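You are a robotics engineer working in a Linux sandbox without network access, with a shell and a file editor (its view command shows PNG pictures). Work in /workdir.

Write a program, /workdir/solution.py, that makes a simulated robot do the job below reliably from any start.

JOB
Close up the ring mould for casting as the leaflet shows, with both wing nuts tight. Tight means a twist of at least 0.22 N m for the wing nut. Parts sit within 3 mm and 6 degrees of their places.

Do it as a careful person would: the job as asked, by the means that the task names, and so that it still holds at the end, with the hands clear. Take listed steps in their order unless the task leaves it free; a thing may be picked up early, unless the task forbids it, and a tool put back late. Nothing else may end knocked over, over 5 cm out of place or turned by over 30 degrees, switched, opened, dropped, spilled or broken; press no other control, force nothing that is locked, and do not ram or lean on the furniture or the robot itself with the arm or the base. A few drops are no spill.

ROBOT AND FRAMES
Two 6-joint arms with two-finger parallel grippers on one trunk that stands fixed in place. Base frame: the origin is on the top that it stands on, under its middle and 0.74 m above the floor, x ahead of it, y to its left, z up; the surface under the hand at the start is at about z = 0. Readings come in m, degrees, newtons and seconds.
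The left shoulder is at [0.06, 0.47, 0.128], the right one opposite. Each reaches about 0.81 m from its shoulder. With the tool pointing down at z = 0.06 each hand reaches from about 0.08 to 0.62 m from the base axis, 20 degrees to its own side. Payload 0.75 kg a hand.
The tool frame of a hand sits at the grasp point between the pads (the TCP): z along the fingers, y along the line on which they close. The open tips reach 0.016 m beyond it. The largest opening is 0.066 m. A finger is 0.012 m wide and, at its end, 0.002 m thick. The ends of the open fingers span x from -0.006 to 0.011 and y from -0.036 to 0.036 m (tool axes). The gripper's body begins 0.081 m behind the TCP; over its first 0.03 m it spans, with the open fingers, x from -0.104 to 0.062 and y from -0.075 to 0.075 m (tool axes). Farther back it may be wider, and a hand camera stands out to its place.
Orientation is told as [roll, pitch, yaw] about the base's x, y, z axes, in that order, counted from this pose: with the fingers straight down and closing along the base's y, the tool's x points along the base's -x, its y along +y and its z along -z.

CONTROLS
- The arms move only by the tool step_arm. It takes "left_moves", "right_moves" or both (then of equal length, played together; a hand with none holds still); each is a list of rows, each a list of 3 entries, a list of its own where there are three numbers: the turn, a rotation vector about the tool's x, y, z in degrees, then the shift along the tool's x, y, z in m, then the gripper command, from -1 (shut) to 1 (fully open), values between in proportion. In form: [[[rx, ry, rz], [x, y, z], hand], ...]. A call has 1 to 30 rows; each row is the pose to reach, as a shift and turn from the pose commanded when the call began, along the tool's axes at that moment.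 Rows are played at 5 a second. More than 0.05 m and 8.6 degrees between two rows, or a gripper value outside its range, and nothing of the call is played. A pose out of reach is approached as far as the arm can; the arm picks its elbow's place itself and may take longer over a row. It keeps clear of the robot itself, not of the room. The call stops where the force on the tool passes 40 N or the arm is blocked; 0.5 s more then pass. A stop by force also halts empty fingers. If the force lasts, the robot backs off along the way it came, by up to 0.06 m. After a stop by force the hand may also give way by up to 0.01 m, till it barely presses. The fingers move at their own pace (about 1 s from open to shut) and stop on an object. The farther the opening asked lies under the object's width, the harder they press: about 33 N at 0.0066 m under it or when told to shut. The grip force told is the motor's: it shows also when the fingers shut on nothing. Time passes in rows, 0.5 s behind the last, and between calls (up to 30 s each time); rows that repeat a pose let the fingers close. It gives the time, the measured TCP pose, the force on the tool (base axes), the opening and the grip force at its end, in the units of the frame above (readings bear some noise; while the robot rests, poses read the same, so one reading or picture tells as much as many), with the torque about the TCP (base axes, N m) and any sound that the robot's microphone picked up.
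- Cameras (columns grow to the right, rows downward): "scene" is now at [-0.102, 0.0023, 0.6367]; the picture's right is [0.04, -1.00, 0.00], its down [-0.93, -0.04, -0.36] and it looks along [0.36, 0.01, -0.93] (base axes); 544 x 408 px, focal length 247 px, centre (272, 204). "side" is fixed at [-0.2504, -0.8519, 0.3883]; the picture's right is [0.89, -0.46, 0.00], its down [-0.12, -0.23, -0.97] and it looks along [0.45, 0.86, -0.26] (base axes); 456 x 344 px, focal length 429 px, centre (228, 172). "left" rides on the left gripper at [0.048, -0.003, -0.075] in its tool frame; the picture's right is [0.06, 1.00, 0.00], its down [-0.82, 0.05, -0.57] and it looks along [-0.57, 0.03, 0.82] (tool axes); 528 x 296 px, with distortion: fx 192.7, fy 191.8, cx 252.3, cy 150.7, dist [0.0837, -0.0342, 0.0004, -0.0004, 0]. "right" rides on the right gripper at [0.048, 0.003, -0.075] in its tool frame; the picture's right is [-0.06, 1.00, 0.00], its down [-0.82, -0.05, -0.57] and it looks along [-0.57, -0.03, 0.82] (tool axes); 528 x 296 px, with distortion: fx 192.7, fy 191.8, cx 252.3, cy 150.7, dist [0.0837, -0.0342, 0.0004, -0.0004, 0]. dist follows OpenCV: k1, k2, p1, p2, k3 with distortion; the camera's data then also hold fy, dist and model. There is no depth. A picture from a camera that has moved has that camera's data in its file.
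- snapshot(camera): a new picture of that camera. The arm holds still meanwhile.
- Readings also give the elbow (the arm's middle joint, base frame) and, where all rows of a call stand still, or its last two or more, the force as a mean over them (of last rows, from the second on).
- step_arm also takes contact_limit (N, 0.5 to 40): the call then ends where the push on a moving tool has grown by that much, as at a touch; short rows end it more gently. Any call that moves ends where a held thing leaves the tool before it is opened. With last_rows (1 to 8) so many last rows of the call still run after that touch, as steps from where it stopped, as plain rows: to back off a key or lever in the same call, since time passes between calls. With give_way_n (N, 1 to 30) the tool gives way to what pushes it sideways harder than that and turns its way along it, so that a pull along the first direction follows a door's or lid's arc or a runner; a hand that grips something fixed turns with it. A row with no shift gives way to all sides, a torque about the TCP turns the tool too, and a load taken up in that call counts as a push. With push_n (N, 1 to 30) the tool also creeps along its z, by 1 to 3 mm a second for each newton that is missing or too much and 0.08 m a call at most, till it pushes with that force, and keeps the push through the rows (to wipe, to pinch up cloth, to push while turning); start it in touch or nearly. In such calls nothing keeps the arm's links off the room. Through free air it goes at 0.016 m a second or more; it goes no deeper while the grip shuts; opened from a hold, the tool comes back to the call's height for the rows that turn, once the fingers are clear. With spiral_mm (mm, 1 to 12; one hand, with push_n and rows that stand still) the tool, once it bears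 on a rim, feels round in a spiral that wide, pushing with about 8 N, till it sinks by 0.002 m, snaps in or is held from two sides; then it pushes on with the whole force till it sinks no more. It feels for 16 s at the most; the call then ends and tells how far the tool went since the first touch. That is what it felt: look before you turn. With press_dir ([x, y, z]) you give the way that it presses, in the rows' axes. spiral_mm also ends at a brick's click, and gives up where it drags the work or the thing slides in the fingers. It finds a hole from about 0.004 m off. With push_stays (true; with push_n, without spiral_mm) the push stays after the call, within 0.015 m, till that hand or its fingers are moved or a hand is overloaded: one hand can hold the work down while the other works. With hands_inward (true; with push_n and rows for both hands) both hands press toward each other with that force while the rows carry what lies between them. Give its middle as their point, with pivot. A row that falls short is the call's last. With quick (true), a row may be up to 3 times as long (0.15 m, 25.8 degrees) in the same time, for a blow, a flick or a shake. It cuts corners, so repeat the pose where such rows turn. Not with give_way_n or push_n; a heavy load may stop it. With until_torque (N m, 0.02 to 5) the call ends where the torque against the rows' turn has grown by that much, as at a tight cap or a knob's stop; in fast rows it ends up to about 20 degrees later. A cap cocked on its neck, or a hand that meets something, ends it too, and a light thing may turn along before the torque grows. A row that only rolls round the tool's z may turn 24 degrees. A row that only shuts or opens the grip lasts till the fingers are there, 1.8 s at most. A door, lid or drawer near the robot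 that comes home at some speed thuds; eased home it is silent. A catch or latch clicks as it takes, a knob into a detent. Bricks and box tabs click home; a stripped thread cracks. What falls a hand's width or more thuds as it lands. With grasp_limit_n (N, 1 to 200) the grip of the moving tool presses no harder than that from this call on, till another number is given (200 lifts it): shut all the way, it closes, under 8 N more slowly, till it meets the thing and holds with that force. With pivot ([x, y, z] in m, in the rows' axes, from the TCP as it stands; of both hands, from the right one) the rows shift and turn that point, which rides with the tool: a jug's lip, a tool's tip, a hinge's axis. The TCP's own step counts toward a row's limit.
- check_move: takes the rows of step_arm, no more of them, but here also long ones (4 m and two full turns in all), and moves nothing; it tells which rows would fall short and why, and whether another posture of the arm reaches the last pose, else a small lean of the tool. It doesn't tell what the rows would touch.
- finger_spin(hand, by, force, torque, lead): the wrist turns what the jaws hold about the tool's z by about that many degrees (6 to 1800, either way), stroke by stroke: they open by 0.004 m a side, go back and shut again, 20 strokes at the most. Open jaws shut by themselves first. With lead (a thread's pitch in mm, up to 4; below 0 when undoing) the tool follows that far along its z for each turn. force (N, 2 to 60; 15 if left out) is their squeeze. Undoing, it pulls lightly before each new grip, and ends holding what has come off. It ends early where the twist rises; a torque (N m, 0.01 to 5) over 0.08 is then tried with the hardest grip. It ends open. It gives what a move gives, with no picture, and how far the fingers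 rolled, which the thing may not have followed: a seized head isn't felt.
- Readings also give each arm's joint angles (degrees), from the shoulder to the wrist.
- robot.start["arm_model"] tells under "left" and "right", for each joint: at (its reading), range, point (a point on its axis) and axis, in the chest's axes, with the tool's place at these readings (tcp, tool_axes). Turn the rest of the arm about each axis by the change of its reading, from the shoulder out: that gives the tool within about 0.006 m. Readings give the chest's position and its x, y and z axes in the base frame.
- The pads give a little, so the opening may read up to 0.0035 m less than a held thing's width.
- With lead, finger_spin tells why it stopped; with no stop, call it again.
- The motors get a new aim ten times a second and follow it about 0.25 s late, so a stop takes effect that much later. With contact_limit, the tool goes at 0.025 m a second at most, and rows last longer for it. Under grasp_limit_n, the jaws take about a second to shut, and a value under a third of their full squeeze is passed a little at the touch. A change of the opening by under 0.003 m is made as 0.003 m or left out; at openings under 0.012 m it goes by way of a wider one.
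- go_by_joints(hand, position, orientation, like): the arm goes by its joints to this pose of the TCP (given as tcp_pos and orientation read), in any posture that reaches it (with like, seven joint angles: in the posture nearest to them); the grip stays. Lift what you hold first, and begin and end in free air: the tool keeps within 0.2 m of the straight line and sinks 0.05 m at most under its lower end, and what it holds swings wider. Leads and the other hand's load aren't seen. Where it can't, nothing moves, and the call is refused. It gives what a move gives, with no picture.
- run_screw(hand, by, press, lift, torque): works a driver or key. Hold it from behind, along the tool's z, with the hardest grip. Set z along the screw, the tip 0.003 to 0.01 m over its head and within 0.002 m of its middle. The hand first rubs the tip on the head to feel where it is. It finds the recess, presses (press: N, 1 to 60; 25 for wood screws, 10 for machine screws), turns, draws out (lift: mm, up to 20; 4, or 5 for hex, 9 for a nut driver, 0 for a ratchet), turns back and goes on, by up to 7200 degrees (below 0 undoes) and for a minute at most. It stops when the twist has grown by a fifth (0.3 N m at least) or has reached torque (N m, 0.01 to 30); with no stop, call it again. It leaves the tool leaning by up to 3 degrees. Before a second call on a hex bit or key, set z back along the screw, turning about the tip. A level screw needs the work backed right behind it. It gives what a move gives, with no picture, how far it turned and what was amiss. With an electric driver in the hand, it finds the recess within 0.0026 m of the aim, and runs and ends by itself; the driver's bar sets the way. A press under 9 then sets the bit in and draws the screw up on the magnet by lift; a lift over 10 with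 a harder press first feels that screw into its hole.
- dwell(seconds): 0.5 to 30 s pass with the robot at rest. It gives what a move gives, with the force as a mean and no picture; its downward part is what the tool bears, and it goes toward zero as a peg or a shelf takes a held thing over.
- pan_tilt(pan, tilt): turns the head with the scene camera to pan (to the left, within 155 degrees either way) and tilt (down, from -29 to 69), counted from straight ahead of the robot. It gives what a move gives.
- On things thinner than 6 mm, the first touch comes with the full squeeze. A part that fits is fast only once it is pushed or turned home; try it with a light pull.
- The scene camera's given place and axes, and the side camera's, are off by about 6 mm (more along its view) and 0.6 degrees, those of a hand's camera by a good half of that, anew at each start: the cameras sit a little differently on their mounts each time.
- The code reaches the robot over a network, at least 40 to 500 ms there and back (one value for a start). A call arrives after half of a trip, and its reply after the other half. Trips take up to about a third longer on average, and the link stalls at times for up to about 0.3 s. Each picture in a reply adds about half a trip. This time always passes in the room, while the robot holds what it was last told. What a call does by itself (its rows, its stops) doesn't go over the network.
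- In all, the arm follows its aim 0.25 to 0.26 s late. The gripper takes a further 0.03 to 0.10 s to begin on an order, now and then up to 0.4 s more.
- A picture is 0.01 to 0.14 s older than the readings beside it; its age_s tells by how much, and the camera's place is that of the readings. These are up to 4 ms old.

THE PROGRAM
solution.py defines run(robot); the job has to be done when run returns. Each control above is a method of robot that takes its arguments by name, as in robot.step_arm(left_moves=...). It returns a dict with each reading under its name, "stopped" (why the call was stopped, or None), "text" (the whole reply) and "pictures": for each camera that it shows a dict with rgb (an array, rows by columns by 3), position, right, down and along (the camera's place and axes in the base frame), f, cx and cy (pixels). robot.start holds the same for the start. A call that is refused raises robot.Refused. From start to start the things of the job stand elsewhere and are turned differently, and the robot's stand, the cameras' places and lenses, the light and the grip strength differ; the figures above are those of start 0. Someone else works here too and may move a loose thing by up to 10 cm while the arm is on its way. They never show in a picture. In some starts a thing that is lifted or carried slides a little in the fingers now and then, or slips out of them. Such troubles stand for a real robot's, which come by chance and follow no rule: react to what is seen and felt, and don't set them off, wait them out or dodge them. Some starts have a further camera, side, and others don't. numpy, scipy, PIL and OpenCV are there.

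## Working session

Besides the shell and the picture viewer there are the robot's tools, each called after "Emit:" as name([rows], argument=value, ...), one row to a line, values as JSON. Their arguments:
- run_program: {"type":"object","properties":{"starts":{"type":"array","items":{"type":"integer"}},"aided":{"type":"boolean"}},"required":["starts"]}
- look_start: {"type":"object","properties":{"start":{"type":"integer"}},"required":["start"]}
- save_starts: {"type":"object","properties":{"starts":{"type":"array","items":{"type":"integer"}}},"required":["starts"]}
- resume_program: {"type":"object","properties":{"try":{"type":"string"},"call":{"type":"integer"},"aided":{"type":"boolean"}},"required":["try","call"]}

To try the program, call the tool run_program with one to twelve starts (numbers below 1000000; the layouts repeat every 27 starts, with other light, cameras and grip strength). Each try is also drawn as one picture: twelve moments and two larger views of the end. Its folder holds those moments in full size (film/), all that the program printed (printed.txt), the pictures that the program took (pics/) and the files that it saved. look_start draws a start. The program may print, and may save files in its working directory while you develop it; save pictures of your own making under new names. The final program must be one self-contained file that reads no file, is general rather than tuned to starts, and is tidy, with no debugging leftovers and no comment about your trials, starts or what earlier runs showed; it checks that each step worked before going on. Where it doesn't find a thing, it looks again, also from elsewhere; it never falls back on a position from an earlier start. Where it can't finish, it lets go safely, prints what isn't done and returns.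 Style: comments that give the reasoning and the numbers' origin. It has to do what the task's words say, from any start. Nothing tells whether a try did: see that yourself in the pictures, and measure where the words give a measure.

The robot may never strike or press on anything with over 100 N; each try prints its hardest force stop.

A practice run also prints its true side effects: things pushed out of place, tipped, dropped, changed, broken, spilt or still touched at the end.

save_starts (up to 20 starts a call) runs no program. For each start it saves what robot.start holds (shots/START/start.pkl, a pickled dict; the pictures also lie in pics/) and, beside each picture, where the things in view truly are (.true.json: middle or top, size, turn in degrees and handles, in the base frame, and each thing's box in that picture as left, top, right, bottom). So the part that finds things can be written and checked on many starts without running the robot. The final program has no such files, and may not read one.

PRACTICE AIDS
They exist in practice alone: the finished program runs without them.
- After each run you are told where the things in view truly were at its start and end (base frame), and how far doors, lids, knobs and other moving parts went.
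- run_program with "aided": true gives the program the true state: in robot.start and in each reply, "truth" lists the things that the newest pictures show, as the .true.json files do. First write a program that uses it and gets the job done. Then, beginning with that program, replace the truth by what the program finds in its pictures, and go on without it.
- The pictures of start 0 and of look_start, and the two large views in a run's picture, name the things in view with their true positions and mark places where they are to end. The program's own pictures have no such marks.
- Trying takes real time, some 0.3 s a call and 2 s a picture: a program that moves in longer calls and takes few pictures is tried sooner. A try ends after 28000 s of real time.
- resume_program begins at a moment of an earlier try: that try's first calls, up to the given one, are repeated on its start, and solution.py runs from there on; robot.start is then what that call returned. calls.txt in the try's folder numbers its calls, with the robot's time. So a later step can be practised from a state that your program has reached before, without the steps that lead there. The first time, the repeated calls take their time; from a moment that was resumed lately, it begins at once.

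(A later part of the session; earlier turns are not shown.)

```bash
cd /workdir; cat src/60_finding.py src/70_bench.py
```

```text
# ---------------------------------------------------------------- finding things on the mat

AREA = np.array([[-0.1, -0.58], [0.62, 0.6]])  # the part of the table in front of the robot


def cover(view, solids, grow):
    """The pixels that these solids cover when they are grown by so much."""
    mask = np.zeros((view.height, view.width), np.uint8)
    for solid in solids:
        grown = Solid(inverse(view.camera) @ solid.frame, solid.half + grow, solid.is_round)
        points = skin([grown], max(grown.half.min() / 2, grown.half.max() / 8))
        pixels = view.project(points[points[:, 2] > 0.02])
        if len(pixels):
            cv2.fillConvexPoly(mask, cv2.convexHull(np.round(pixels).astype(np.int32)), 1)
    return mask > 0


class Colours:
    """A picture sorted into green mat and bare things, these into dark, light and warm (brass, wood).

    `fine` is the distance at which its camera shows the parts well enough to tell them apart.
    """

    def __init__(self, view, hiders, fine=0.25):
        self.view, self.hiders, self.fine = view, hiders, fine
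        self.hidden = cover(view, hiders, 4 * MM) | (view.blind > 0.5)
        red, green, blue = cv2.GaussianBlur(view.rgb, (0, 0), 0.6).transpose(2, 0, 1)
        greenness = (green - red) / (green + red + 10)  # about 0.2 on the mat, in shadow too, and 0 on metal
        is_mat = cv2.erode(((greenness > 0.12) & (green > 50) & ~self.hidden).astype(np.uint8), np.ones((3, 3))) > 0
        mat, bright = (np.median(greenness[is_mat]), np.median(green[is_mat])) if is_mat.sum() > 500 else (0.2, 130)
        light = np.clip((red / bright - 0.68) / 0.15, 0, 1)  # black steel has 0.6 at most, bright steel 0.9 at least
        warm = np.clip(((red - blue) / (red + blue + 10) - 0.14) / 0.08, 0, 1)
        # Brass that mirrors the mat is a dark olive.
        self.bare = np.clip(1.6 - 2.2 * greenness / mat, 0, 1) * (1 - warm * (1 - light))
        glare = np.clip((red - 235) / 15, 0, 1)  # it takes the colour out of brass
        self.tones = {"dark": self.bare * (1 - light), "light": self.bare * light * (1 - warm),
                      "warm": self.bare * light * np.maximum(warm, glare), "any": self.bare}
        # What stands on the table is seen against the mat, not against wall or floor.
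        table = np.zeros(is_mat.shape, np.uint8)
        if is_mat.any():
            cv2.fillConvexPoly(table, cv2.convexHull(cv2.findNonZero(is_mat.astype(np.uint8))), 1)
        self.hidden |= table == 0
        self.hidden[[0, -1]] = self.hidden[:, [0, -1]] = True

    def likeness(self, tone, face, surround, spots):
        """For each spot, how well the face has this tone and its surround the mat's, and what share of it is in view."""
        frames = inverse(self.view.camera) @ spots
        places = []
        for points in (face, surround):
            pixels = self.view.project(points @ frames[:, :3, :3].transpose(0, 2, 1) + frames[:, None, :3, 3])
            pixels = np.clip(np.round(pixels), 0, [self.view.width - 1, self.view.height - 1]).astype(int)
            places.append((pixels[..., 1], pixels[..., 0]))
        (inner, outer), image = places, self.tones[tone]
        share = 1 - self.hidden[inner].mean(1)
        # A known neighbour may stand in the surround, but not one of the same tone: the face might be its rim.
        amiss = np.where(self.hidden[outer], image[outer], self.bare[outer]).mean(1)
        return (image[inner] * ~self.hidden[inner]).mean(1) / np.maximum(share, 0.3) - 1.3 * amiss, share

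    def judge(self, thing, others=()):
        """The thing as it fits this picture best near its place, and the weight of this picture's word on it."""
        rest, spot, eye = thing.rest, thing.spot, self.view.camera[:3, 3]
        distance = norm(thing.middle - eye)
        if distance > 1.7 * self.fine or not self.view.shows(self.view.pixels(carry(spot, rest.face))).any():
            return thing, 0.0
        face, surround = carry(spot, rest.face), carry(spot, rest.surround)
        behind = eye + (surround - eye) * (eye[2] / (eye[2] - surround[:, 2:]))
        free, clear = np.ones(len(face), bool), np.ones(len(surround), bool)
        for solid in solids_of(others):
            free &= ~solid.hides(face, eye, 2 * MM)
        for solid in solids_of([thing, *others]):
            clear &= ~solid.hides(behind, eye, 0.3 * MM)
        if free.mean() < 0.6 or clear.mean() < 0.2:
            return thing, 0.0
        # Right under the hand, bright steel mirrors the dark hand; but from so near, the shape tells enough.
        tone = "any" if thing.kind.tone == "light" and distance < 0.17 else thing.kind.tone
        probes = tone, rest.face[free], rest.surround[clear]
        share = self.likeness(*probes, spot[None])[1][0] * free.mean()
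        for scale in (1.2, 0.5):
            trials = trials_near(spot, leeway(0, 4 * scale * (len(rest.yaws) > 1), scale * rest.step / MM, 0), 100)
            marks, shares = self.likeness(*probes, trials)
            best = np.argsort(-marks - 0.5 * shares)[:4]
            spot = nudged(spot, np.mean([gap_between(spot, trial) for trial in trials[best]], 0))
        weight = min((self.fine / distance) ** 3, 3) * np.clip((min(share, shares[best[0]]) - 0.6) / 0.35, 0, 1) ** 2
        # The edges tell the rests apart, which may be much alike in colour.
        frame = spot @ rest.frame
        edges = rest.shape.seen_from(carry(inverse(frame), eye))
        sharpness = self.view.rate([inverse(self.view.camera) @ frame], edges, 1)[0]
        return Thing(thing.kind, frame, rest, max(marks[best[0]], 0) * (0.85 + 0.6 * sharpness)), weight

    def sees(self, points):
        """Whether the camera has a clear and near view of each point."""
        eye = self.view.camera[:3, 3]
        seen = self.view.shows(self.view.pixels(points)) & (norm(points - eye, axis=1) < 1.4 * self.fine)
        for solid in self.hiders:
            seen[seen] = ~solid.hides(points[seen], eye)
        return seen

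    def guesses(self, kind):
        """Things of this kind that the picture seems to show."""
        pixels = np.argwhere((self.tones[kind.tone] > 0.5) & ~self.hidden)[:, ::-1]
        for rest in kind.rests:
            seeds = self.view.on_level(pixels, rest.face[0, 2])
            seeds = seeds[((seeds[:, :2] > AREA[0]) & (seeds[:, :2] < AREA[1])).all(1)
                          & (norm(seeds - self.view.camera[:3, 3], axis=1) < 1.5 * self.fine)]
            seeds = np.unique(np.round(seeds[:, :2] / rest.step), axis=0) * rest.step
            spots = np.tile([turn(Z, yaw) @ shift(*-rest.face[0, :2]) for yaw in rest.yaws], (len(seeds), 1, 1))
            spots[:, :2, 3] += np.repeat(seeds, len(rest.yaws), 0)
            for probes, least in ((6, 0.0), (20, 0.1), (90, 0.2)):  # a few probes rule out most poses
                marks, shares = self.likeness(kind.tone, rest.face[:probes], rest.surround[:probes], spots)
                likely = (marks > least) & (shares > 0.65)
                spots, marks = spots[likely], (marks + 0.5 * shares)[likely]
            for _ in range(kind.count + 3):
                if not len(spots):
                    break
                best = spots[marks.argmax()]
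                thing, weight = self.judge(Thing(kind, best @ rest.frame, rest))
                if weight > 0.05 and thing.mark > 0.5:
                    yield thing
                apart = norm(spots[:, :2, 3] - best[:2, 3], axis=1) > rest.size / 3
                spots, marks = spots[apart], marks[apart]


def weighed(thing, pictures, others, mark, weight):
    """The thing as all the pictures have it, counting in an earlier opinion of this mark and weight."""
    others = [other for other in others if not other.overlaps(thing)]
    seen = [(Thing(thing.kind, thing.frame, thing.rest, mark), weight)] + [colours.judge(thing, others) for colours in pictures]
    marks, weights = np.transpose([(one.mark, weight) for one, weight in seen])
    step = np.average([gap_between(thing.spot, one.spot) for one, _ in seen], 0, (weights * marks) ** 2 + 1e-9)
    return Thing(thing.kind, nudged(thing.spot, step) @ thing.rest.frame, thing.rest, np.average(marks, 0, weights))


def distinct(guesses):
    """The guesses that are worth keeping: of those that are much the same, the best."""
    kept = []
    for thing in sorted(guesses, key=lambda thing: -thing.mark):
        if thing.mark > 0.4 and not any(thing.is_much_like(other, 5 * MM) for other in kept):
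            kept.append(thing)
    return kept


def best_of(things, wanted):
    """The surest things that can all be there, up to the wanted number of each kind."""
    chosen = []
    # Standing upright is the more likely, and a corner of a large thing may pass for a small one.
    for thing in sorted(things, key=lambda t: -t.mark - 0.04 * (t.rest is t.kind.rests[0]) - (t.rest.size > 0.1)):
        if (thing.mark > 0.58 and sum(other.kind is thing.kind for other in chosen) < wanted[thing.kind]
                and not any(thing.overlaps(other) for other in chosen)):
            chosen.append(thing)
    return chosen


def close_fit(view, thing, covariance, hiders=()):
    """The thing's pose from its edges; the covariance is that of the twist of its spot on the table."""
    shape = thing.rest.shape.moved(thing.rest.frame)
    fit = locate(view, view.camera, shape, thing.spot, covariance, trials_near(thing.spot, covariance, 600), hiders=hiders)
    return fit._replace(frame=fit.frame @ thing.rest.frame)


def outlines(kind, rest, spots, pictures):
    """Things at these spots, rated by their edges alone in all the pictures: the best of each 4 cm square."""
    middles = spots + Thing(kind, rest.frame, rest).middle
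    seen, bare = np.array([colours.sees(middles) for colours in pictures]), np.zeros(len(spots))
    for colours, shown in zip(pictures, seen):
        u, v = np.round(colours.view.pixels(middles[shown])).astype(int).T
        bare[shown] += cv2.dilate(colours.bare, np.ones((5, 5)))[v, u]
    # A spot that shows as plain mat has nothing on it.
    likely = np.flatnonzero((seen.sum(0) > 1) & (bare > 0.6 * seen.sum(0)))
    squares = np.round(spots[likely] / 0.04)
    for square in np.unique(squares, axis=0):
        here, things = likely[(squares == square).all(1)], []
        for yaw in rest.yaws:
            frames, marks = np.tile(turn(Z, yaw) @ rest.frame, (len(here), 1, 1)), np.zeros(len(here))
            frames[:, :3, 3] += spots[here]
            for colours, shown in zip(pictures, seen[:, here]):
                if shown.any():
                    camera = colours.view.camera
                    edges = rest.shape.seen_from(carry(inverse(frames[len(here) // 2]), camera[:3, 3]))
                    marks[shown] += colours.view.rate(inverse(camera) @ frames[shown], edges, 2)
            marks /= seen[:, here].sum(0) + 1  # what few pictures show counts less
            things.append(Thing(kind, frames[marks.argmax()], rest, marks.max()))
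        yield max(things, key=lambda thing: thing.mark)


# ---------------------------------------------------------------- the bench


class Hitch(Exception):
    """Something didn't work as planned."""


GROUND = lattice(np.arange(-0.08, 0.5, 0.025), np.arange(-0.55, 0.58, 0.025), [0.015])  # where a part may lie
POST_FOOT = Shape(POST, [circle(0, 0, z, 50, 40) for z in (0, 40)])
SURE = 0.7  # the mark of a part that needs no second look


def shown_ground(view, camera, hiders):
    """How well (0 to 0.9) the view's lens would show a part at each place of GROUND from this pose."""
    points = carry(inverse(camera), GROUND)
    worth = np.clip((0.42 - norm(points, axis=1)) / 0.14, 0, 0.9) * (points[:, 2] > 0.05)
    for step in (X, Y, -X, -Y):
        worth *= view.shows(view.project(points + 0.018 * step))
    shown = np.flatnonzero(worth)
    for solid in hiders:
        worth[shown[solid.hides(GROUND[shown], camera[:3, 3], 5 * MM)]] = 0
    return worth


def near(place, reach):
    """For each place of GROUND a weight that falls off with the distance from this place."""
    return np.exp(-0.5 * (norm(GROUND[:, :2] - place[:2], axis=1) / reach) ** 2)


class Bench:
    """What is known of the table, and the moves and looks that keep it known. One arm works at a time."""

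    def __init__(self, robot):
        self.robot = robot
        self.arms = [Arm(robot, side) for side in ("right", "left")]
        self.mould = None
        self.others, self.loose, self.fitted = [], [], []
        self.held = None  # a thing whose pose is in the frame of the working tool
        self.pictures, self.guesses, self.earlier = [], [], []
        self.vantages = []
        self.last_place = np.zeros(3)  # where to look first for something that is missing

    # ---- moving

    def fixtures(self):
        lower_half = [] if self.mould is None else LOWER_HALF.moved(self.mould).solids
        return POST + FEET + lower_half + solids_of(self.others + self.fitted)

    def obstacles(self, but=None):
        return self.fixtures() + solids_of([thing for thing in self.loose if thing is not but])

    def travel(self, arm, goal, load=None):
        points = hand_points(max(arm.opening, arm.width))
        if load:
            points = np.vstack([points, carry(load.frame, load.kind.skin)])
        path = route(arm, goal, points, self.obstacles())
        if path is None:
            raise Hitch(f"the {arm.side} arm has no free way")
        if arm.follow(path):
            arm.take_aim()
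            raise Hitch(f"the {arm.side} arm was stopped on its way")
        # The robot shortens a row that it finds too tight, and counts the next call from there.
        if norm(arm.tool[:3, 3] - goal[:3, 3]) > 6 * MM:
            arm.take_aim()
            arm.move(goal)

    def park(self, arm):
        goal = hand_pose(arm.chain.shoulder * [1, 1, 0] + [0.2, 0, 0.25])
        if norm(arm.tool[:3, 3] - goal[:3, 3]) > 0.03:
            self.travel(arm, goal)

    def go(self, arm, goal):
        for other in self.arms:
            if other is not arm:
                self.park(other)
        self.travel(arm, goal, self.held)

    # ---- getting ready

    def get_ready(self):
        for arm in self.arms:
            # Nothing is known of the table yet, so the hand is drawn toward its shoulder before it swings.
            arm.take_aim()
            foot = arm.chain.shoulder * [1, 1, 0]
            out = arm.tool[:3, 3] * [1, 1, 0] - foot
            arm.move(hand_pose(foot + 0.22 * out / norm(out) + 0.25 * Z, np.degrees(np.arctan2(out[1], out[0]))), rest=0)
            self.park(arm)
        if not any(self.overview(pan) for pan in (0, 20, -20)):
            raise Hitch("the mould's lower half wasn't found")
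        self.last_place = self.mould[:3, 3]
        for arm in self.arms:
            self.calibrate(arm)

    def overview(self, pan):
        """Finds the lower half and the other large things in a picture from the head."""
        self.robot.pan_tilt(pan=pan, tilt=69)
        view = View(self.robot.snapshot(camera="scene")["pictures"]["scene"])
        # The camera's given pose is off by a centimetre on the table; the foot of its own post shows by how much.
        trials = [shift(x, y) for x, y in lattice(around(0.03, 0.002), around(0.03, 0.002))]
        post = locate(view, view.camera, POST_FOOT, np.eye(4), leeway(0.01, 0.01, 10, 0.1), trials, spread=1)
        if post.share > 0.45:
            view.camera = inverse(post.frame) @ view.camera
        # The lower half is bolted down square to the robot, where both arms reach it.
        ahead = shift(0.18, 0, MOULD_TOP)
        trials = [shift(x, y) @ ahead @ turn(Z, yaw) for x, y, yaw in lattice(*[around(0.1, 0.004)] * 2, around(3, 3))]
        fit = locate(view, view.camera, LOWER_HALF, ahead, leeway(0.01, 2, 50, 0.1), trials, spread=1)
        if fit.share < 0.4:
            return False
        self.mould, self.others = fit.frame, []
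        colours = Colours(view, self.fixtures() + [s for arm in self.arms for s in arm_solids(arm, True)], fine=1.0)
        kinds = OTHERS + [UPPER_HALF]
        things = best_of([thing for kind in kinds for thing in colours.guesses(kind)], {kind: kind.count for kind in kinds})
        for thing in things:
            thing.frame = close_fit(view, thing, leeway(0.01, 3, 8, 0.1)).frame
        self.others = [thing for thing in things if thing.kind in OTHERS]
        self.loose = self.earlier = [thing for thing in things if thing.kind in PARTS]
        return True

    def calibrate(self, arm):
        """Lets the arm see the mould from postures that tell its joints' errors apart."""
        side, views = np.sign(arm.chain.shoulder[1]), []
        for x, y, z, yaw, pitch in ((40, 200, 120, -90, -15), (40, 30, 130, -20, 10), (20, 0, 100, 70, 0), (0, 50, 80, -90, 0),
                                    (0, 100, 110, -45, 0), (30, -20, 100, 20, -10)):
            if len(arm.sightings) < 4:
                self.go(arm, hand_pose(self.mould[:3, 3] + np.array([x, y * side, z]) * MM, yaw * side, pitch))
                views.append(self.sight_mould(arm))
        if len(arm.sightings) < 3:
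            raise Hitch(f"the {arm.side} hand's camera doesn't make out the mould")
        for view in views:
            view.camera = arm.links(view.angles)[-1] @ arm.lens
            self.take_in(arm, view)
        tools = np.array([hand_pose((x, y, 0.17), yaw)
                          for x, y, yaw in lattice(np.arange(0, 0.37, 0.06), around(0.54, 0.06), range(0, 360, 45))])
        solids = self.fixtures()
        usable = comfort(arm, tools, tools, WIDEST, solids) > -2.6
        usable &= norm(tools[:, :2, 3] - arm.chain.shoulder[:2], axis=1) > 0.18
        self.vantages += [(arm, tool, shown_ground(views[0], tool @ arm.lens, solids)) for tool in tools[usable]]

    # ---- looking

    def sight_mould(self, arm):
        """Takes a picture, and corrects the arm's idea of its place by where the mould shows in it."""
        view = arm.look()
        halves = sum((thing.kind.shape for thing in self.fitted if thing.kind is UPPER_HALF), LOWER_HALF)
        hiders = solids_of([thing for thing in self.fitted if thing.kind is not UPPER_HALF])
        if self.held:
            hiders += [solid.moved(arm.tool) for solid in self.held.solids]
        doubt, is_new = arm.doubt_at(view, self.mould), len(arm.sightings) < 2
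        trials = trials_near(self.mould, 2 * doubt, 5000 if is_new else 500)
        fit = locate(view, view.camera, halves, self.mould, doubt, trials, spread=3 if is_new else 2, hiders=hiders)
        if fit.share > 0.5:
            arm.learn(view, self.mould, fit)
        return view

    def wanted(self):
        """How many of each part ought to lie on the table."""
        return {kind: kind.count - sum(thing.kind is kind for thing in self.fitted) for kind in PARTS}

    def look_afresh(self):
        """Forgets the pictures, since things may have been moved. What they showed still counts a little."""
        self.pictures, self.guesses, self.earlier = [], [], self.loose

    def take_in(self, arm, view):
        """Brings the list of loose parts up to date with a hand's picture."""
        robot = [solid for other in self.arms for solid in arm_solids(other, other is not arm)]
        colours, wanted = Colours(view, self.fixtures() + robot), self.wanted()
        self.pictures.append(colours)
        fresh = [thing for kind in PARTS if wanted[kind] for thing in colours.guesses(kind)]
        self.guesses = distinct([weighed(thing, self.pictures, self.loose, 0.3, 0.25) for thing in self.guesses + fresh])
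        known = [weighed(thing, self.pictures, self.loose, thing.mark, 0.5) for thing in self.earlier]
        self.loose = best_of(self.guesses + known, wanted)

    def survey(self):
        """Looks over the table till all the parts are accounted for."""
        need = 0.05 + near(self.last_place, 0.15)
        for colours in self.pictures:
            need *= 1 - 0.7 * shown_ground(colours.view, colours.view.camera, self.fixtures())
        for _ in range(16):
            if sum(thing.mark > SURE for thing in self.loose) == sum(self.wanted().values()):
                return
            unsure = sum(near(thing.middle, 0.02) for thing in self.loose if thing.mark <= SURE)
            # A vantage near a hand counts a little more, which saves ways.
            arm, tool, worth = max(self.vantages, key=lambda v: v[2] @ (need * (1 + 10 * unsure))
                                   / (1 + norm(v[1][:3, 3] - v[0].tool[:3, 3])))
            need *= 1 - worth
            arm.opening = WIDEST
            self.go(arm, tool)
            self.take_in(arm, arm.look())

    def strays(self, kind):
        """Where the survey's pictures show the edges of such a part, the likeliest first.

        The colours tell a part from the mat only. One that was dropped may lie on the mould, or be
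        seen against the robot's post or the floor.
        """
        solids = self.fixtures() + solids_of([thing for thing in self.loose if thing.mark > SURE])
        spots = lattice(np.arange(AREA[0, 0], 0.5, 3 * MM), np.arange(*AREA[:, 1], 3 * MM), [0.0])
        on_mould = LOWER_HALF.solids[0].moved(self.mould).distance(spots + 0.01 * Z) < 0
        spots[on_mould, 2] = self.mould[2, 3] + (0 if self.wanted()[UPPER_HALF] else PLATE)
        things = []
        for rest in kind.rests:
            middles = spots + Thing(kind, rest.frame, rest).middle
            things += outlines(kind, rest, spots[np.min([solid.distance(middles) for solid in solids], 0) > 2 * MM], self.pictures)

        def best_first(things, cost):
            return sorted(things, key=lambda thing: cost * norm(thing.middle - self.last_place) - thing.mark)

        things = best_first(things, 0.3)[:12]
        for thing in things:
            thing.mark = np.mean([close_fit(colours.view, thing, leeway(0.05, 5, 2, 0.3), colours.hiders).share
                                  for colours in self.pictures if colours.sees(thing.middle[None])[0]])
        return best_first([thing for thing in things if thing.mark > 0.5], 1)
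```

```bash
cd /workdir; cat src/75_planning.py src/80_job.py
```

```text
# ---------------------------------------------------------------- which hand takes what, and how


class Seat(NamedTuple):
    frame: np.ndarray  # of the part when it is home
    depth: float  # how far above that it meets the seat's rim; 0 for a place on the table


class Plan(NamedTuple):
    mark: float
    arm: Arm
    grip: Grip
    opening: float
    thing: Thing
    like: np.ndarray  # which of the thing's like poses the grip is counted in
    seat: Seat


BACK = shift(z=-45 * MM)  # from a grip to where the hand looks at it; the tips then clear the tallest part
HOVER = 15 * MM  # a carried part halts so far above its seat's rim
RELEASE = 8 * MM  # the fingers open by so much to let go
SPOTS = lattice(np.arange(0.02, 0.37, 0.02), around(0.34, 0.02))  # where a part may be put down


def off_the_table(tools):
    """The tool poses, raised by up to 2 mm where the finger tips would scrape the table."""
    raised = np.array(tools)
    raised[:, 2, 3] += np.clip(0.5 * MM - lowest(raised, hand_points(10 * MM)), 0, 2 * MM)
    return raised


def places_at(spots, rest):
    """The ways to turn a part that has this rest at these spots on the table."""
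    return [Seat(spot @ turn(Z, yaw) @ rest.frame, 0) for spot in spots for yaw in range(0, 360, 30)]


def best_seat(arm, hold, width, seats, solids):
    """The seat at which a hand that holds a part so has the most room, and its mark."""
    # A part that is to lie on its side may as well lie on the opposite one.
    seats = seats + [seat._replace(frame=seat.frame @ turn(Z, 180)) for seat in seats if seat.frame[2, 2] < 0.5]
    tools = np.array([shift(z=2 * MM) @ seat.frame @ inverse(hold) for seat in seats])
    lifts = np.array([shift(z=seat.depth + HOVER) for seat in seats])
    marks = comfort(arm, tools, lifts @ tools, width + RELEASE, solids)
    return seats[marks.argmax()], marks.max()


class Planner(Bench):
    """Chooses the arm and the grip that suit both the place where a part lies and the one where it goes."""

    def __init__(self, robot):
        super().__init__(robot)
        self.failed = []  # arm and tool pose of each grip that went wrong since the last part was fitted
        self.refuted = []  # and the things that a close look didn't bear out

    def has_failed(self, arm, tools):
        """For each tool pose, whether this arm has just failed within 20 mm and 20 degrees of it."""
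        failed = np.zeros(len(tools), bool)
        for tool in (tool for other, tool in self.failed if other is arm):
            gaps = np.array([gap_between(tool, other) for other in tools])
            failed |= (norm(gaps[:, :3], axis=1) < np.radians(20)) & (norm(gaps[:, 3:], axis=1) < 0.02)
        return failed

    def plan(self, things, seats):
        """The arm, the grip, the thing and the seat that leave the most room, or None."""
        kind, best = things[0].kind, None
        around_seats = self.obstacles(things[0] if len(things) == 1 else None)
        for grip, arm in itertools.product([grip for grip in kind.grips if grip.seats or not seats[0].depth], self.arms):
            if best and best.mark > -4.5 - grip.cost:  # no pair of poses is more comfortable than that
                break
            seat, seat_mark = best_seat(arm, inverse(grip.tool), grip.width, seats, around_seats)
            if seat_mark == -np.inf:
                continue
            # Fingers that open wide forgive more, but need more room.
            for thing, (play, cost) in itertools.product(things, ((14 * MM, 0), (8 * MM, 2))):
                tools = off_the_table(thing.frame @ kind.likes @ grip.tool)
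                picks = comfort(arm, tools, tools @ BACK, grip.width + play, self.obstacles(thing))
                picks[self.has_failed(arm, tools)] = -np.inf
                mark = picks.max() + seat_mark - grip.cost - cost
                if mark > (best.mark if best else -np.inf):
                    best = Plan(mark, arm, grip, grip.width + play, thing, kind.likes[picks.argmax()], seat)
        return best

    def free_spots(self, kind, but=None):
        """Places on the table that have room for such a part and for the fingers, the best first."""
        spots = np.array([shift(x, y) for x, y in SPOTS])
        room = clearance(spots, np.zeros((1, 3)), self.obstacles(but), 1.0) - kind.rests[0].size / 2
        # More than 45 mm is of no use; near the mould both arms reach best.
        marks = np.minimum(room, 0.045) - 0.1 * norm(SPOTS - self.mould[:2, 3], axis=1)
        chosen = []
        for index in np.argsort(-marks):
            if room[index] > 0.02 and all(norm(spots[index] - other) > 0.05 for other in chosen):
                chosen.append(spots[index])
        return chosen[:12]

    def stopover(self, thing, seats):
        """A plan that puts the thing down where a hand can take it on to a seat, or None. It is the best of four."""
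        kind, found = thing.kind, []
        for spot, rest in itertools.product(self.free_spots(kind, thing), dict.fromkeys([kind.rests[0], thing.rest])):
            places = places_at([spot], rest)
            if len(found) == 4 or not self.plan([thing], places):
                continue
            onward = [self.plan([Thing(kind, place.frame, rest)], seats) for place in places]
            marks = np.array([plan.mark if plan else -np.inf for plan in onward])
            places = [place for place, mark in zip(places, marks) if mark > marks.max() - 2]
            if places and (plan := self.plan([thing], places)):
                found.append(plan._replace(mark=plan.mark + marks.max()))
        return max(found, key=lambda plan: plan.mark, default=None)

    def clearing(self, thing):
        """A plan that takes away a neighbour that crowds the thing, or None."""
        for other in sorted(self.loose, key=lambda other: norm(other.middle - thing.middle)):
            gap = min(solid.distance(thing.middle) for solid in other.solids)
            spots = [spot for spot in self.free_spots(other.kind) if norm(spot[:3, 3] - thing.middle) > 0.12]
            if other is not thing and gap < 0.07 and spots:
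                if plan := self.plan([other], places_at(spots[:4], other.rest)):
                    return plan
        return None

    def candidates(self, kind):
        """The parts of this kind that are worth going for. If none shows on the mat, the likeliest stray."""
        def is_new(thing):
            return not any(thing.is_much_like(other) for other in self.refuted)

        things = [thing for thing in self.loose if thing.kind is kind and (thing.mark > SURE or is_new(thing))]
        if things:
            return things
        for thing in filter(is_new, self.strays(kind)):
            if self.plan([thing], places_at(self.free_spots(kind)[:4], thing.rest)):
                self.loose = [other for other in self.loose if other.mark > SURE or not other.overlaps(thing)] + [thing]
                return [thing]
        raise Hitch(f"no {kind.name} was found")

    def choose(self, kind, seats):
        """The next move that brings a part of this kind nearer to one of these seats."""
        things = self.candidates(kind)
        spun = [seat._replace(frame=seat.frame @ spin) for seat in seats for spin in kind.spins]
        plans = itertools.chain([self.plan(things, spun)], (self.stopover(thing, spun) for thing in things),
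                                map(self.clearing, things))
        plan = next(filter(None, plans), None)
        if plan is None:
            self.failed = []  # with no other way left, those grips get another chance
            raise Hitch(f"no hand can take a {kind.name} to its seat")
        return plan


# ---------------------------------------------------------------- taking parts to their seats


class Step(NamedTuple):
    kind: Kind
    places: list  # on the mould (mm)
    rim: float  # the height of the part's foot above the lower half's top face as it meets the seat (mm)
    home: float  # and when it is home
    proof: float  # a close picture's score lies above this with the part in the seat, and below it without


# The leaflet's order. A nut counts as home when it stands on the first turn of its thread.
STEPS = [Step(PIN, DOWEL_HOLES, 0, -12, 0.42), Step(CORE, POCKETS, -2.7, -12, 0.85), Step(UPPER_HALF, [(0, 0)], 24.5, 0, 0.85),
         Step(BUSH, [(0, 0)], 34, 20, 0.85), Step(WASHER, STUDS, 24.5, 13, 0.85), Step(NUT, STUDS, 26.5, 24, 0.6)]
STEP_OF = {step.kind: step for step in STEPS}

STROKE = (-90, 90)  # the last joint's angles before and after half a turn of a nut
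STUD_TOP = Shape([], [circle(0, 0, 24.6, 2.95, 24)])  # the flat end inside its chamfer
# The seats' chamfers catch a part from 1 to 1.5 mm off, so these aims cover twice that.
AIMS = [shift(x * MM, y * MM) for x, y in ((0, 0), (0, 0), (1.3, 0), (-1.3, 0), (0, 1.3), (0, -1.3))]


def between_pads(hold, pivot, slide):
    """Covariance of the twist of a held part that may have pivoted (degrees) and slid (mm) between the pads."""
    across = adjoint(inverse(hold) @ PAD)
    return across @ np.diag(np.r_[np.radians([0.6, pivot, 0.6]), np.array([slide, 0.25, slide]) * MM] ** 2) @ across.T


class Fitter(Planner):
    """Picks parts up and puts them down, and checks each move by its readings and pictures."""

    def __init__(self, robot):
        super().__init__(robot)
        self.carrier = None  # the arm that holds `held`

    # ---- picking up

    def find_again(self, arm, thing):
        """The thing as a close picture shows it, which also shows whether its neighbours are still the same."""
        view = arm.look()
        self.look_afresh()
        self.take_in(arm, view)
        again = next(filter(thing.is_much_like, self.loose), None)
        self.loose = [other for other in self.loose if other is not again and (other.mark > SURE or not other.overlaps(thing))]
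        doubt = leeway(0.05, 4 if len(thing.rest.yaws) > 1 else 0.01, 3, 0.3) + arm.doubt_at(view, thing.spot)
        fit = close_fit(view, again or thing, doubt, self.obstacles())
        # Where the colours don't bear it out, the edges have to be beyond doubt.
        if fit.share < (0.4 if again else 0.65):
            self.refuted.append(thing)
            raise Hitch(f"the {thing.kind.name} isn't where it was")
        # Of the poses that look the same, the one that the plan was made for.
        frame = min(fit.frame @ thing.kind.likes, key=lambda frame: norm(gap_between(thing.frame, frame)[:3]))
        self.loose.append(Thing(thing.kind, frame, thing.rest, (again or thing).mark))
        return self.loose[-1]

    def reach_in(self, arm, tool):
        """Brings the open fingers to their grip in short steps, and tells whether nothing stood in their way."""
        for back in (30, 22, 14, 7, 0):
            goal = tool @ shift(z=-back * MM)
            stopped = arm.move(goal, 0.006, rest=1)
            if stopped or (goal[:3, 3] - arm.tool[:3, 3]) @ tool[:3, 2] > 4 * MM:
                return False
        return True

    def pick(self, plan):
        arm, kind = plan.arm, plan.thing.kind
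        self.last_place = plan.thing.middle
        arm.opening = plan.opening
        self.go(arm, plan.thing.frame @ plan.like @ plan.grip.tool @ BACK)
        thing = self.find_again(arm, plan.thing)
        # The picture shows where the thing is; that it lies level is better known than seen.
        spot = thing.frame @ plan.like
        lying = plan.thing.frame @ plan.like
        level = nudged(lying, gap_between(lying, spot) * [0, 0, 1, 1, 1, 0])
        tools = off_the_table([level @ plan.grip.tool])
        if comfort(arm, tools, tools @ BACK, plan.opening, self.obstacles(thing))[0] == -np.inf:
            self.failed.append((arm, tools[0]))
            raise Hitch(f"there is no room for the fingers at the {kind.name}")
        tool = spot @ inverse(level) @ tools[0]
        # The pads give, so that the opening reads up to 3.5 mm less than the part's width.
        gripped = self.reach_in(arm, tool) and -4 * MM < arm.set_opening(0) - plan.grip.width < 2 * MM
        self.loose.remove(thing)
        self.look_afresh()
        if not gripped:
            arm.set_opening(plan.opening)
            arm.move(tool @ BACK, 0.01)
            self.failed.append((arm, tool))
            raise Hitch(f"the fingers missed the {kind.name}")
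        # The fingers have pushed the part to their middle.
        hold = inverse(arm.tool) @ spot
        hold[1, 3] -= carry(hold @ plan.grip.tool, PAD[:3, 3])[1]
        self.held, self.carrier = Thing(kind, hold), arm
        arm.move(shift(z=0.04) @ arm.tool, 0.01)
        self.check_hold(arm)

    def check_hold(self, arm):
        """Fingers that are told to shut close on nothing once the part has left them."""
        if arm.reply["stopped"]:
            arm.take_aim()
            arm.set_opening(0)
        if arm.width < 3 * MM:
            kind, self.held, self.last_place = self.held.kind, None, arm.tool[:3, 3]
            raise Hitch(f"the {kind.name} slipped out of the fingers")

    def measure_hold(self, arm, view):
        """Corrects the held part's pose in the hand: its weight may have drawn it down, or its seat pushed it up."""
        kind, hold = self.held.kind, self.held.frame
        slides = np.arange(-12, 10.1, 0.25) * MM
        holds = inverse(arm.tool) @ np.array([shift(z=slide) for slide in slides]) @ arm.tool @ hold
        edges = kind.shape.seen_from(carry(inverse(hold), arm.lens[:3, 3]))
        # Chamfers give a second edge beside the true one, so a long slide has to fit clearly better.
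        hold = holds[np.argmax(view.rate(inverse(arm.lens) @ holds, edges) - 0.05 * (np.abs(slides) > 2 * MM))]

        def fit_within(pivot, slide, count, **options):
            doubt = between_pads(hold, pivot, slide)
            return locate(view, arm.lens, kind.shape, hold, doubt, trials_near(hold, doubt, count), **options)

        if kind is UPPER_HALF:  # it is long enough to show how it is turned, too
            hold = fit_within(1.5, 0.7, 200).frame
        elif kind is not WASHER:
            # A small part's few edges are believed only where they leave no doubt that it was gripped askew.
            close, free = fit_within(0.5, 0.3, 50, spread=1, keep=5), fit_within(4, 1.5, 1500, spread=1, keep=5)
            if free.share >= max(0.9, close.share + 0.2):
                hold = free.frame
        self.held.frame = hold

    # ---- putting down

    def above(self, seat, height):
        """The tool's pose that has the held part so high above its seat."""
        return shift(z=height) @ seat.frame @ inverse(self.held.frame)

    def offset(self, arm, seat):
        """From the seat to the held part's foot."""
        return (arm.tool @ self.held.frame)[:3, 3] - seat.frame[:3, 3]

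    def aim_at_stud(self, arm, seat):
        """The seat moved to where the stud shows. The upper half, which the arm goes by now, has play on its pins."""
        self.go(arm, self.above(seat, seat.depth + 0.05))
        view = self.sight_mould(arm)
        stud = pose([*seat.frame[:2, 3], self.mould[2, 3]])
        trials = [shift(x, y) @ stud for x, y in lattice(*[around(1.2 * MM, 0.2 * MM)] * 2)]
        fit = locate(view, view.camera, STUD_TOP, stud, leeway(0.01, 0.01, 0.6, 0.01), trials, spread=1,
                     hiders=[solid.moved(arm.tool) for solid in self.held.solids])
        gap = fit.frame[:2, 3] - stud[:2, 3]
        return seat._replace(frame=shift(*gap) @ seat.frame) if fit.share > 0.55 and norm(gap) < 1.6 * MM else seat

    def line_up(self, arm, seat):
        """Brings the part down to just above the rim. The joints trail the same in steps of the same way."""
        for attempt in range(3):
            for height in (HOVER / MM, 9, 5, 2)[not attempt:]:
                arm.move(self.above(seat, seat.depth + height * MM), 0.004, rest=1)
            if norm(self.offset(arm, seat)[:2]) < 0.8 * MM:
                return

    def lower(self, arm, seat):
        """Lets the part sink in small steps, and tells whether it got home.

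        The arm is a spring of about 2 N a mm, and parts slide in the fingers from 10 N on: so the
        command never gets more than 4.5 mm ahead. The picture shows a slide that happened all the same.
        """
        for height in np.linspace(seat.depth, -1.5 * MM, int(seat.depth / (2 * MM)) + 2):
            arm.sink(self.above(seat, height), free=False)
            self.check_hold(arm)
            if self.offset(arm, seat)[2] - height > 2.5 * MM:
                break
        self.measure_hold(arm, arm.look())
        return self.offset(arm, seat)[2] < 3 * MM

    def insert(self, arm, seat):
        """Gets the held part home, aiming a little to each side in turn if the rim stops it. Returns its place."""
        for aim in AIMS:
            self.check_hold(arm)
            self.measure_hold(arm, self.sight_mould(arm))
            aimed = seat._replace(frame=aim @ seat.frame)
            self.line_up(arm, aimed)
            if self.lower(arm, aimed) and (self.held.kind is not NUT or self.start_thread(arm, aimed)):
                return seat._replace(frame=pose(seat.frame[:3, 3], turn(Z, heading(arm.tool @ self.held.frame))[:3, :3]))
            arm.move(self.above(seat, seat.depth + HOVER), 0.004, free=False)
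        raise Hitch(f"the {self.held.kind.name} doesn't go into its seat")

    def start_thread(self, arm, seat):
        """Gives the nut half a turn, and tells whether the thread then holds it against a light pull."""
        arm.roll(180, until_torque=0.3)
        rolled = arm.tool
        arm.move(shift(z=5 * MM) @ rolled, free=False)
        self.check_hold(arm)
        self.measure_hold(arm, arm.look())
        holds = self.offset(arm, seat)[2] < 2 * MM
        if holds:
            arm.move(rolled, free=False)
        return holds

    def let_go(self, arm):
        arm.move(arm.tool, rest=1, free=False)  # takes the strain out of the arm, which would jerk the part
        arm.set_opening(min(arm.width + RELEASE, WIDEST))
        self.held = None
        arm.move(arm.tool @ BACK, 0.008)

    def fit(self, arm, seat):
        """Puts the held part into its seat on the mould."""
        kind = self.held.kind
        if kind is WASHER:
            seat = self.aim_at_stud(arm, seat)
        if kind is NUT:  # any turn will do for it, so the wrist takes the one from which it can roll on
            spin = heading(rolled_to(arm, self.above(seat, 0), STROKE[0]) @ self.held.frame)
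            seat = seat._replace(frame=pose(seat.frame[:3, 3]) @ turn(Z, spin))
        self.go(arm, self.above(seat, seat.depth + HOVER))
        try:
            home = self.insert(arm, seat)
        except Hitch:
            if self.held:
                raise
            home = seat  # it has slipped out right here, and may well have dropped in
        self.let_go(arm)
        self.last_place, self.failed, self.refuted = seat.frame[:3, 3], [], []
        self.fitted.append(Thing(kind, home.frame if kind is NUT else seat.frame))
        if not self.check_seat(arm, self.fitted[-1]):
            self.fitted.pop()
            raise Hitch(f"the {kind.name} doesn't show in its seat")

    def set_down(self, arm, seat):
        """Puts the held part on the table."""
        kind = self.held.kind
        self.go(arm, self.above(seat, HOVER))
        self.check_hold(arm)
        self.measure_hold(arm, arm.look())
        self.line_up(arm, seat)
        self.lower(arm, seat)
        self.let_go(arm)
        self.loose.append(at_rest(kind, seat.frame))
        self.look_afresh()

    def fit_of(self, arm, thing, doubt):
        """How a fitted part shows in a new picture."""
        view = self.sight_mould(arm)
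        hiders = LOWER_HALF.moved(self.mould).solids + solids_of([other for other in self.fitted if other is not thing])
        return locate(view, view.camera, thing.kind.shape, thing.frame, doubt, trials_near(thing.frame, doubt, 200),
                      spread=1, hiders=hiders)

    def check_seat(self, arm, thing):
        """Whether the part shows in its seat, if need be from another side."""
        for spin in (0, 70, -70):
            if spin:
                arm.opening = WIDEST
                self.go(arm, rolled_to(arm, hand_pose(thing.middle + 0.07 * Z), spin))
            fit = self.fit_of(arm, thing, leeway(0.5, 4 if thing.kind is NUT else 1, 0.5, 0.7))
            if fit.share + fit.mark > STEP_OF[thing.kind].proof:
                return True
        return False
```

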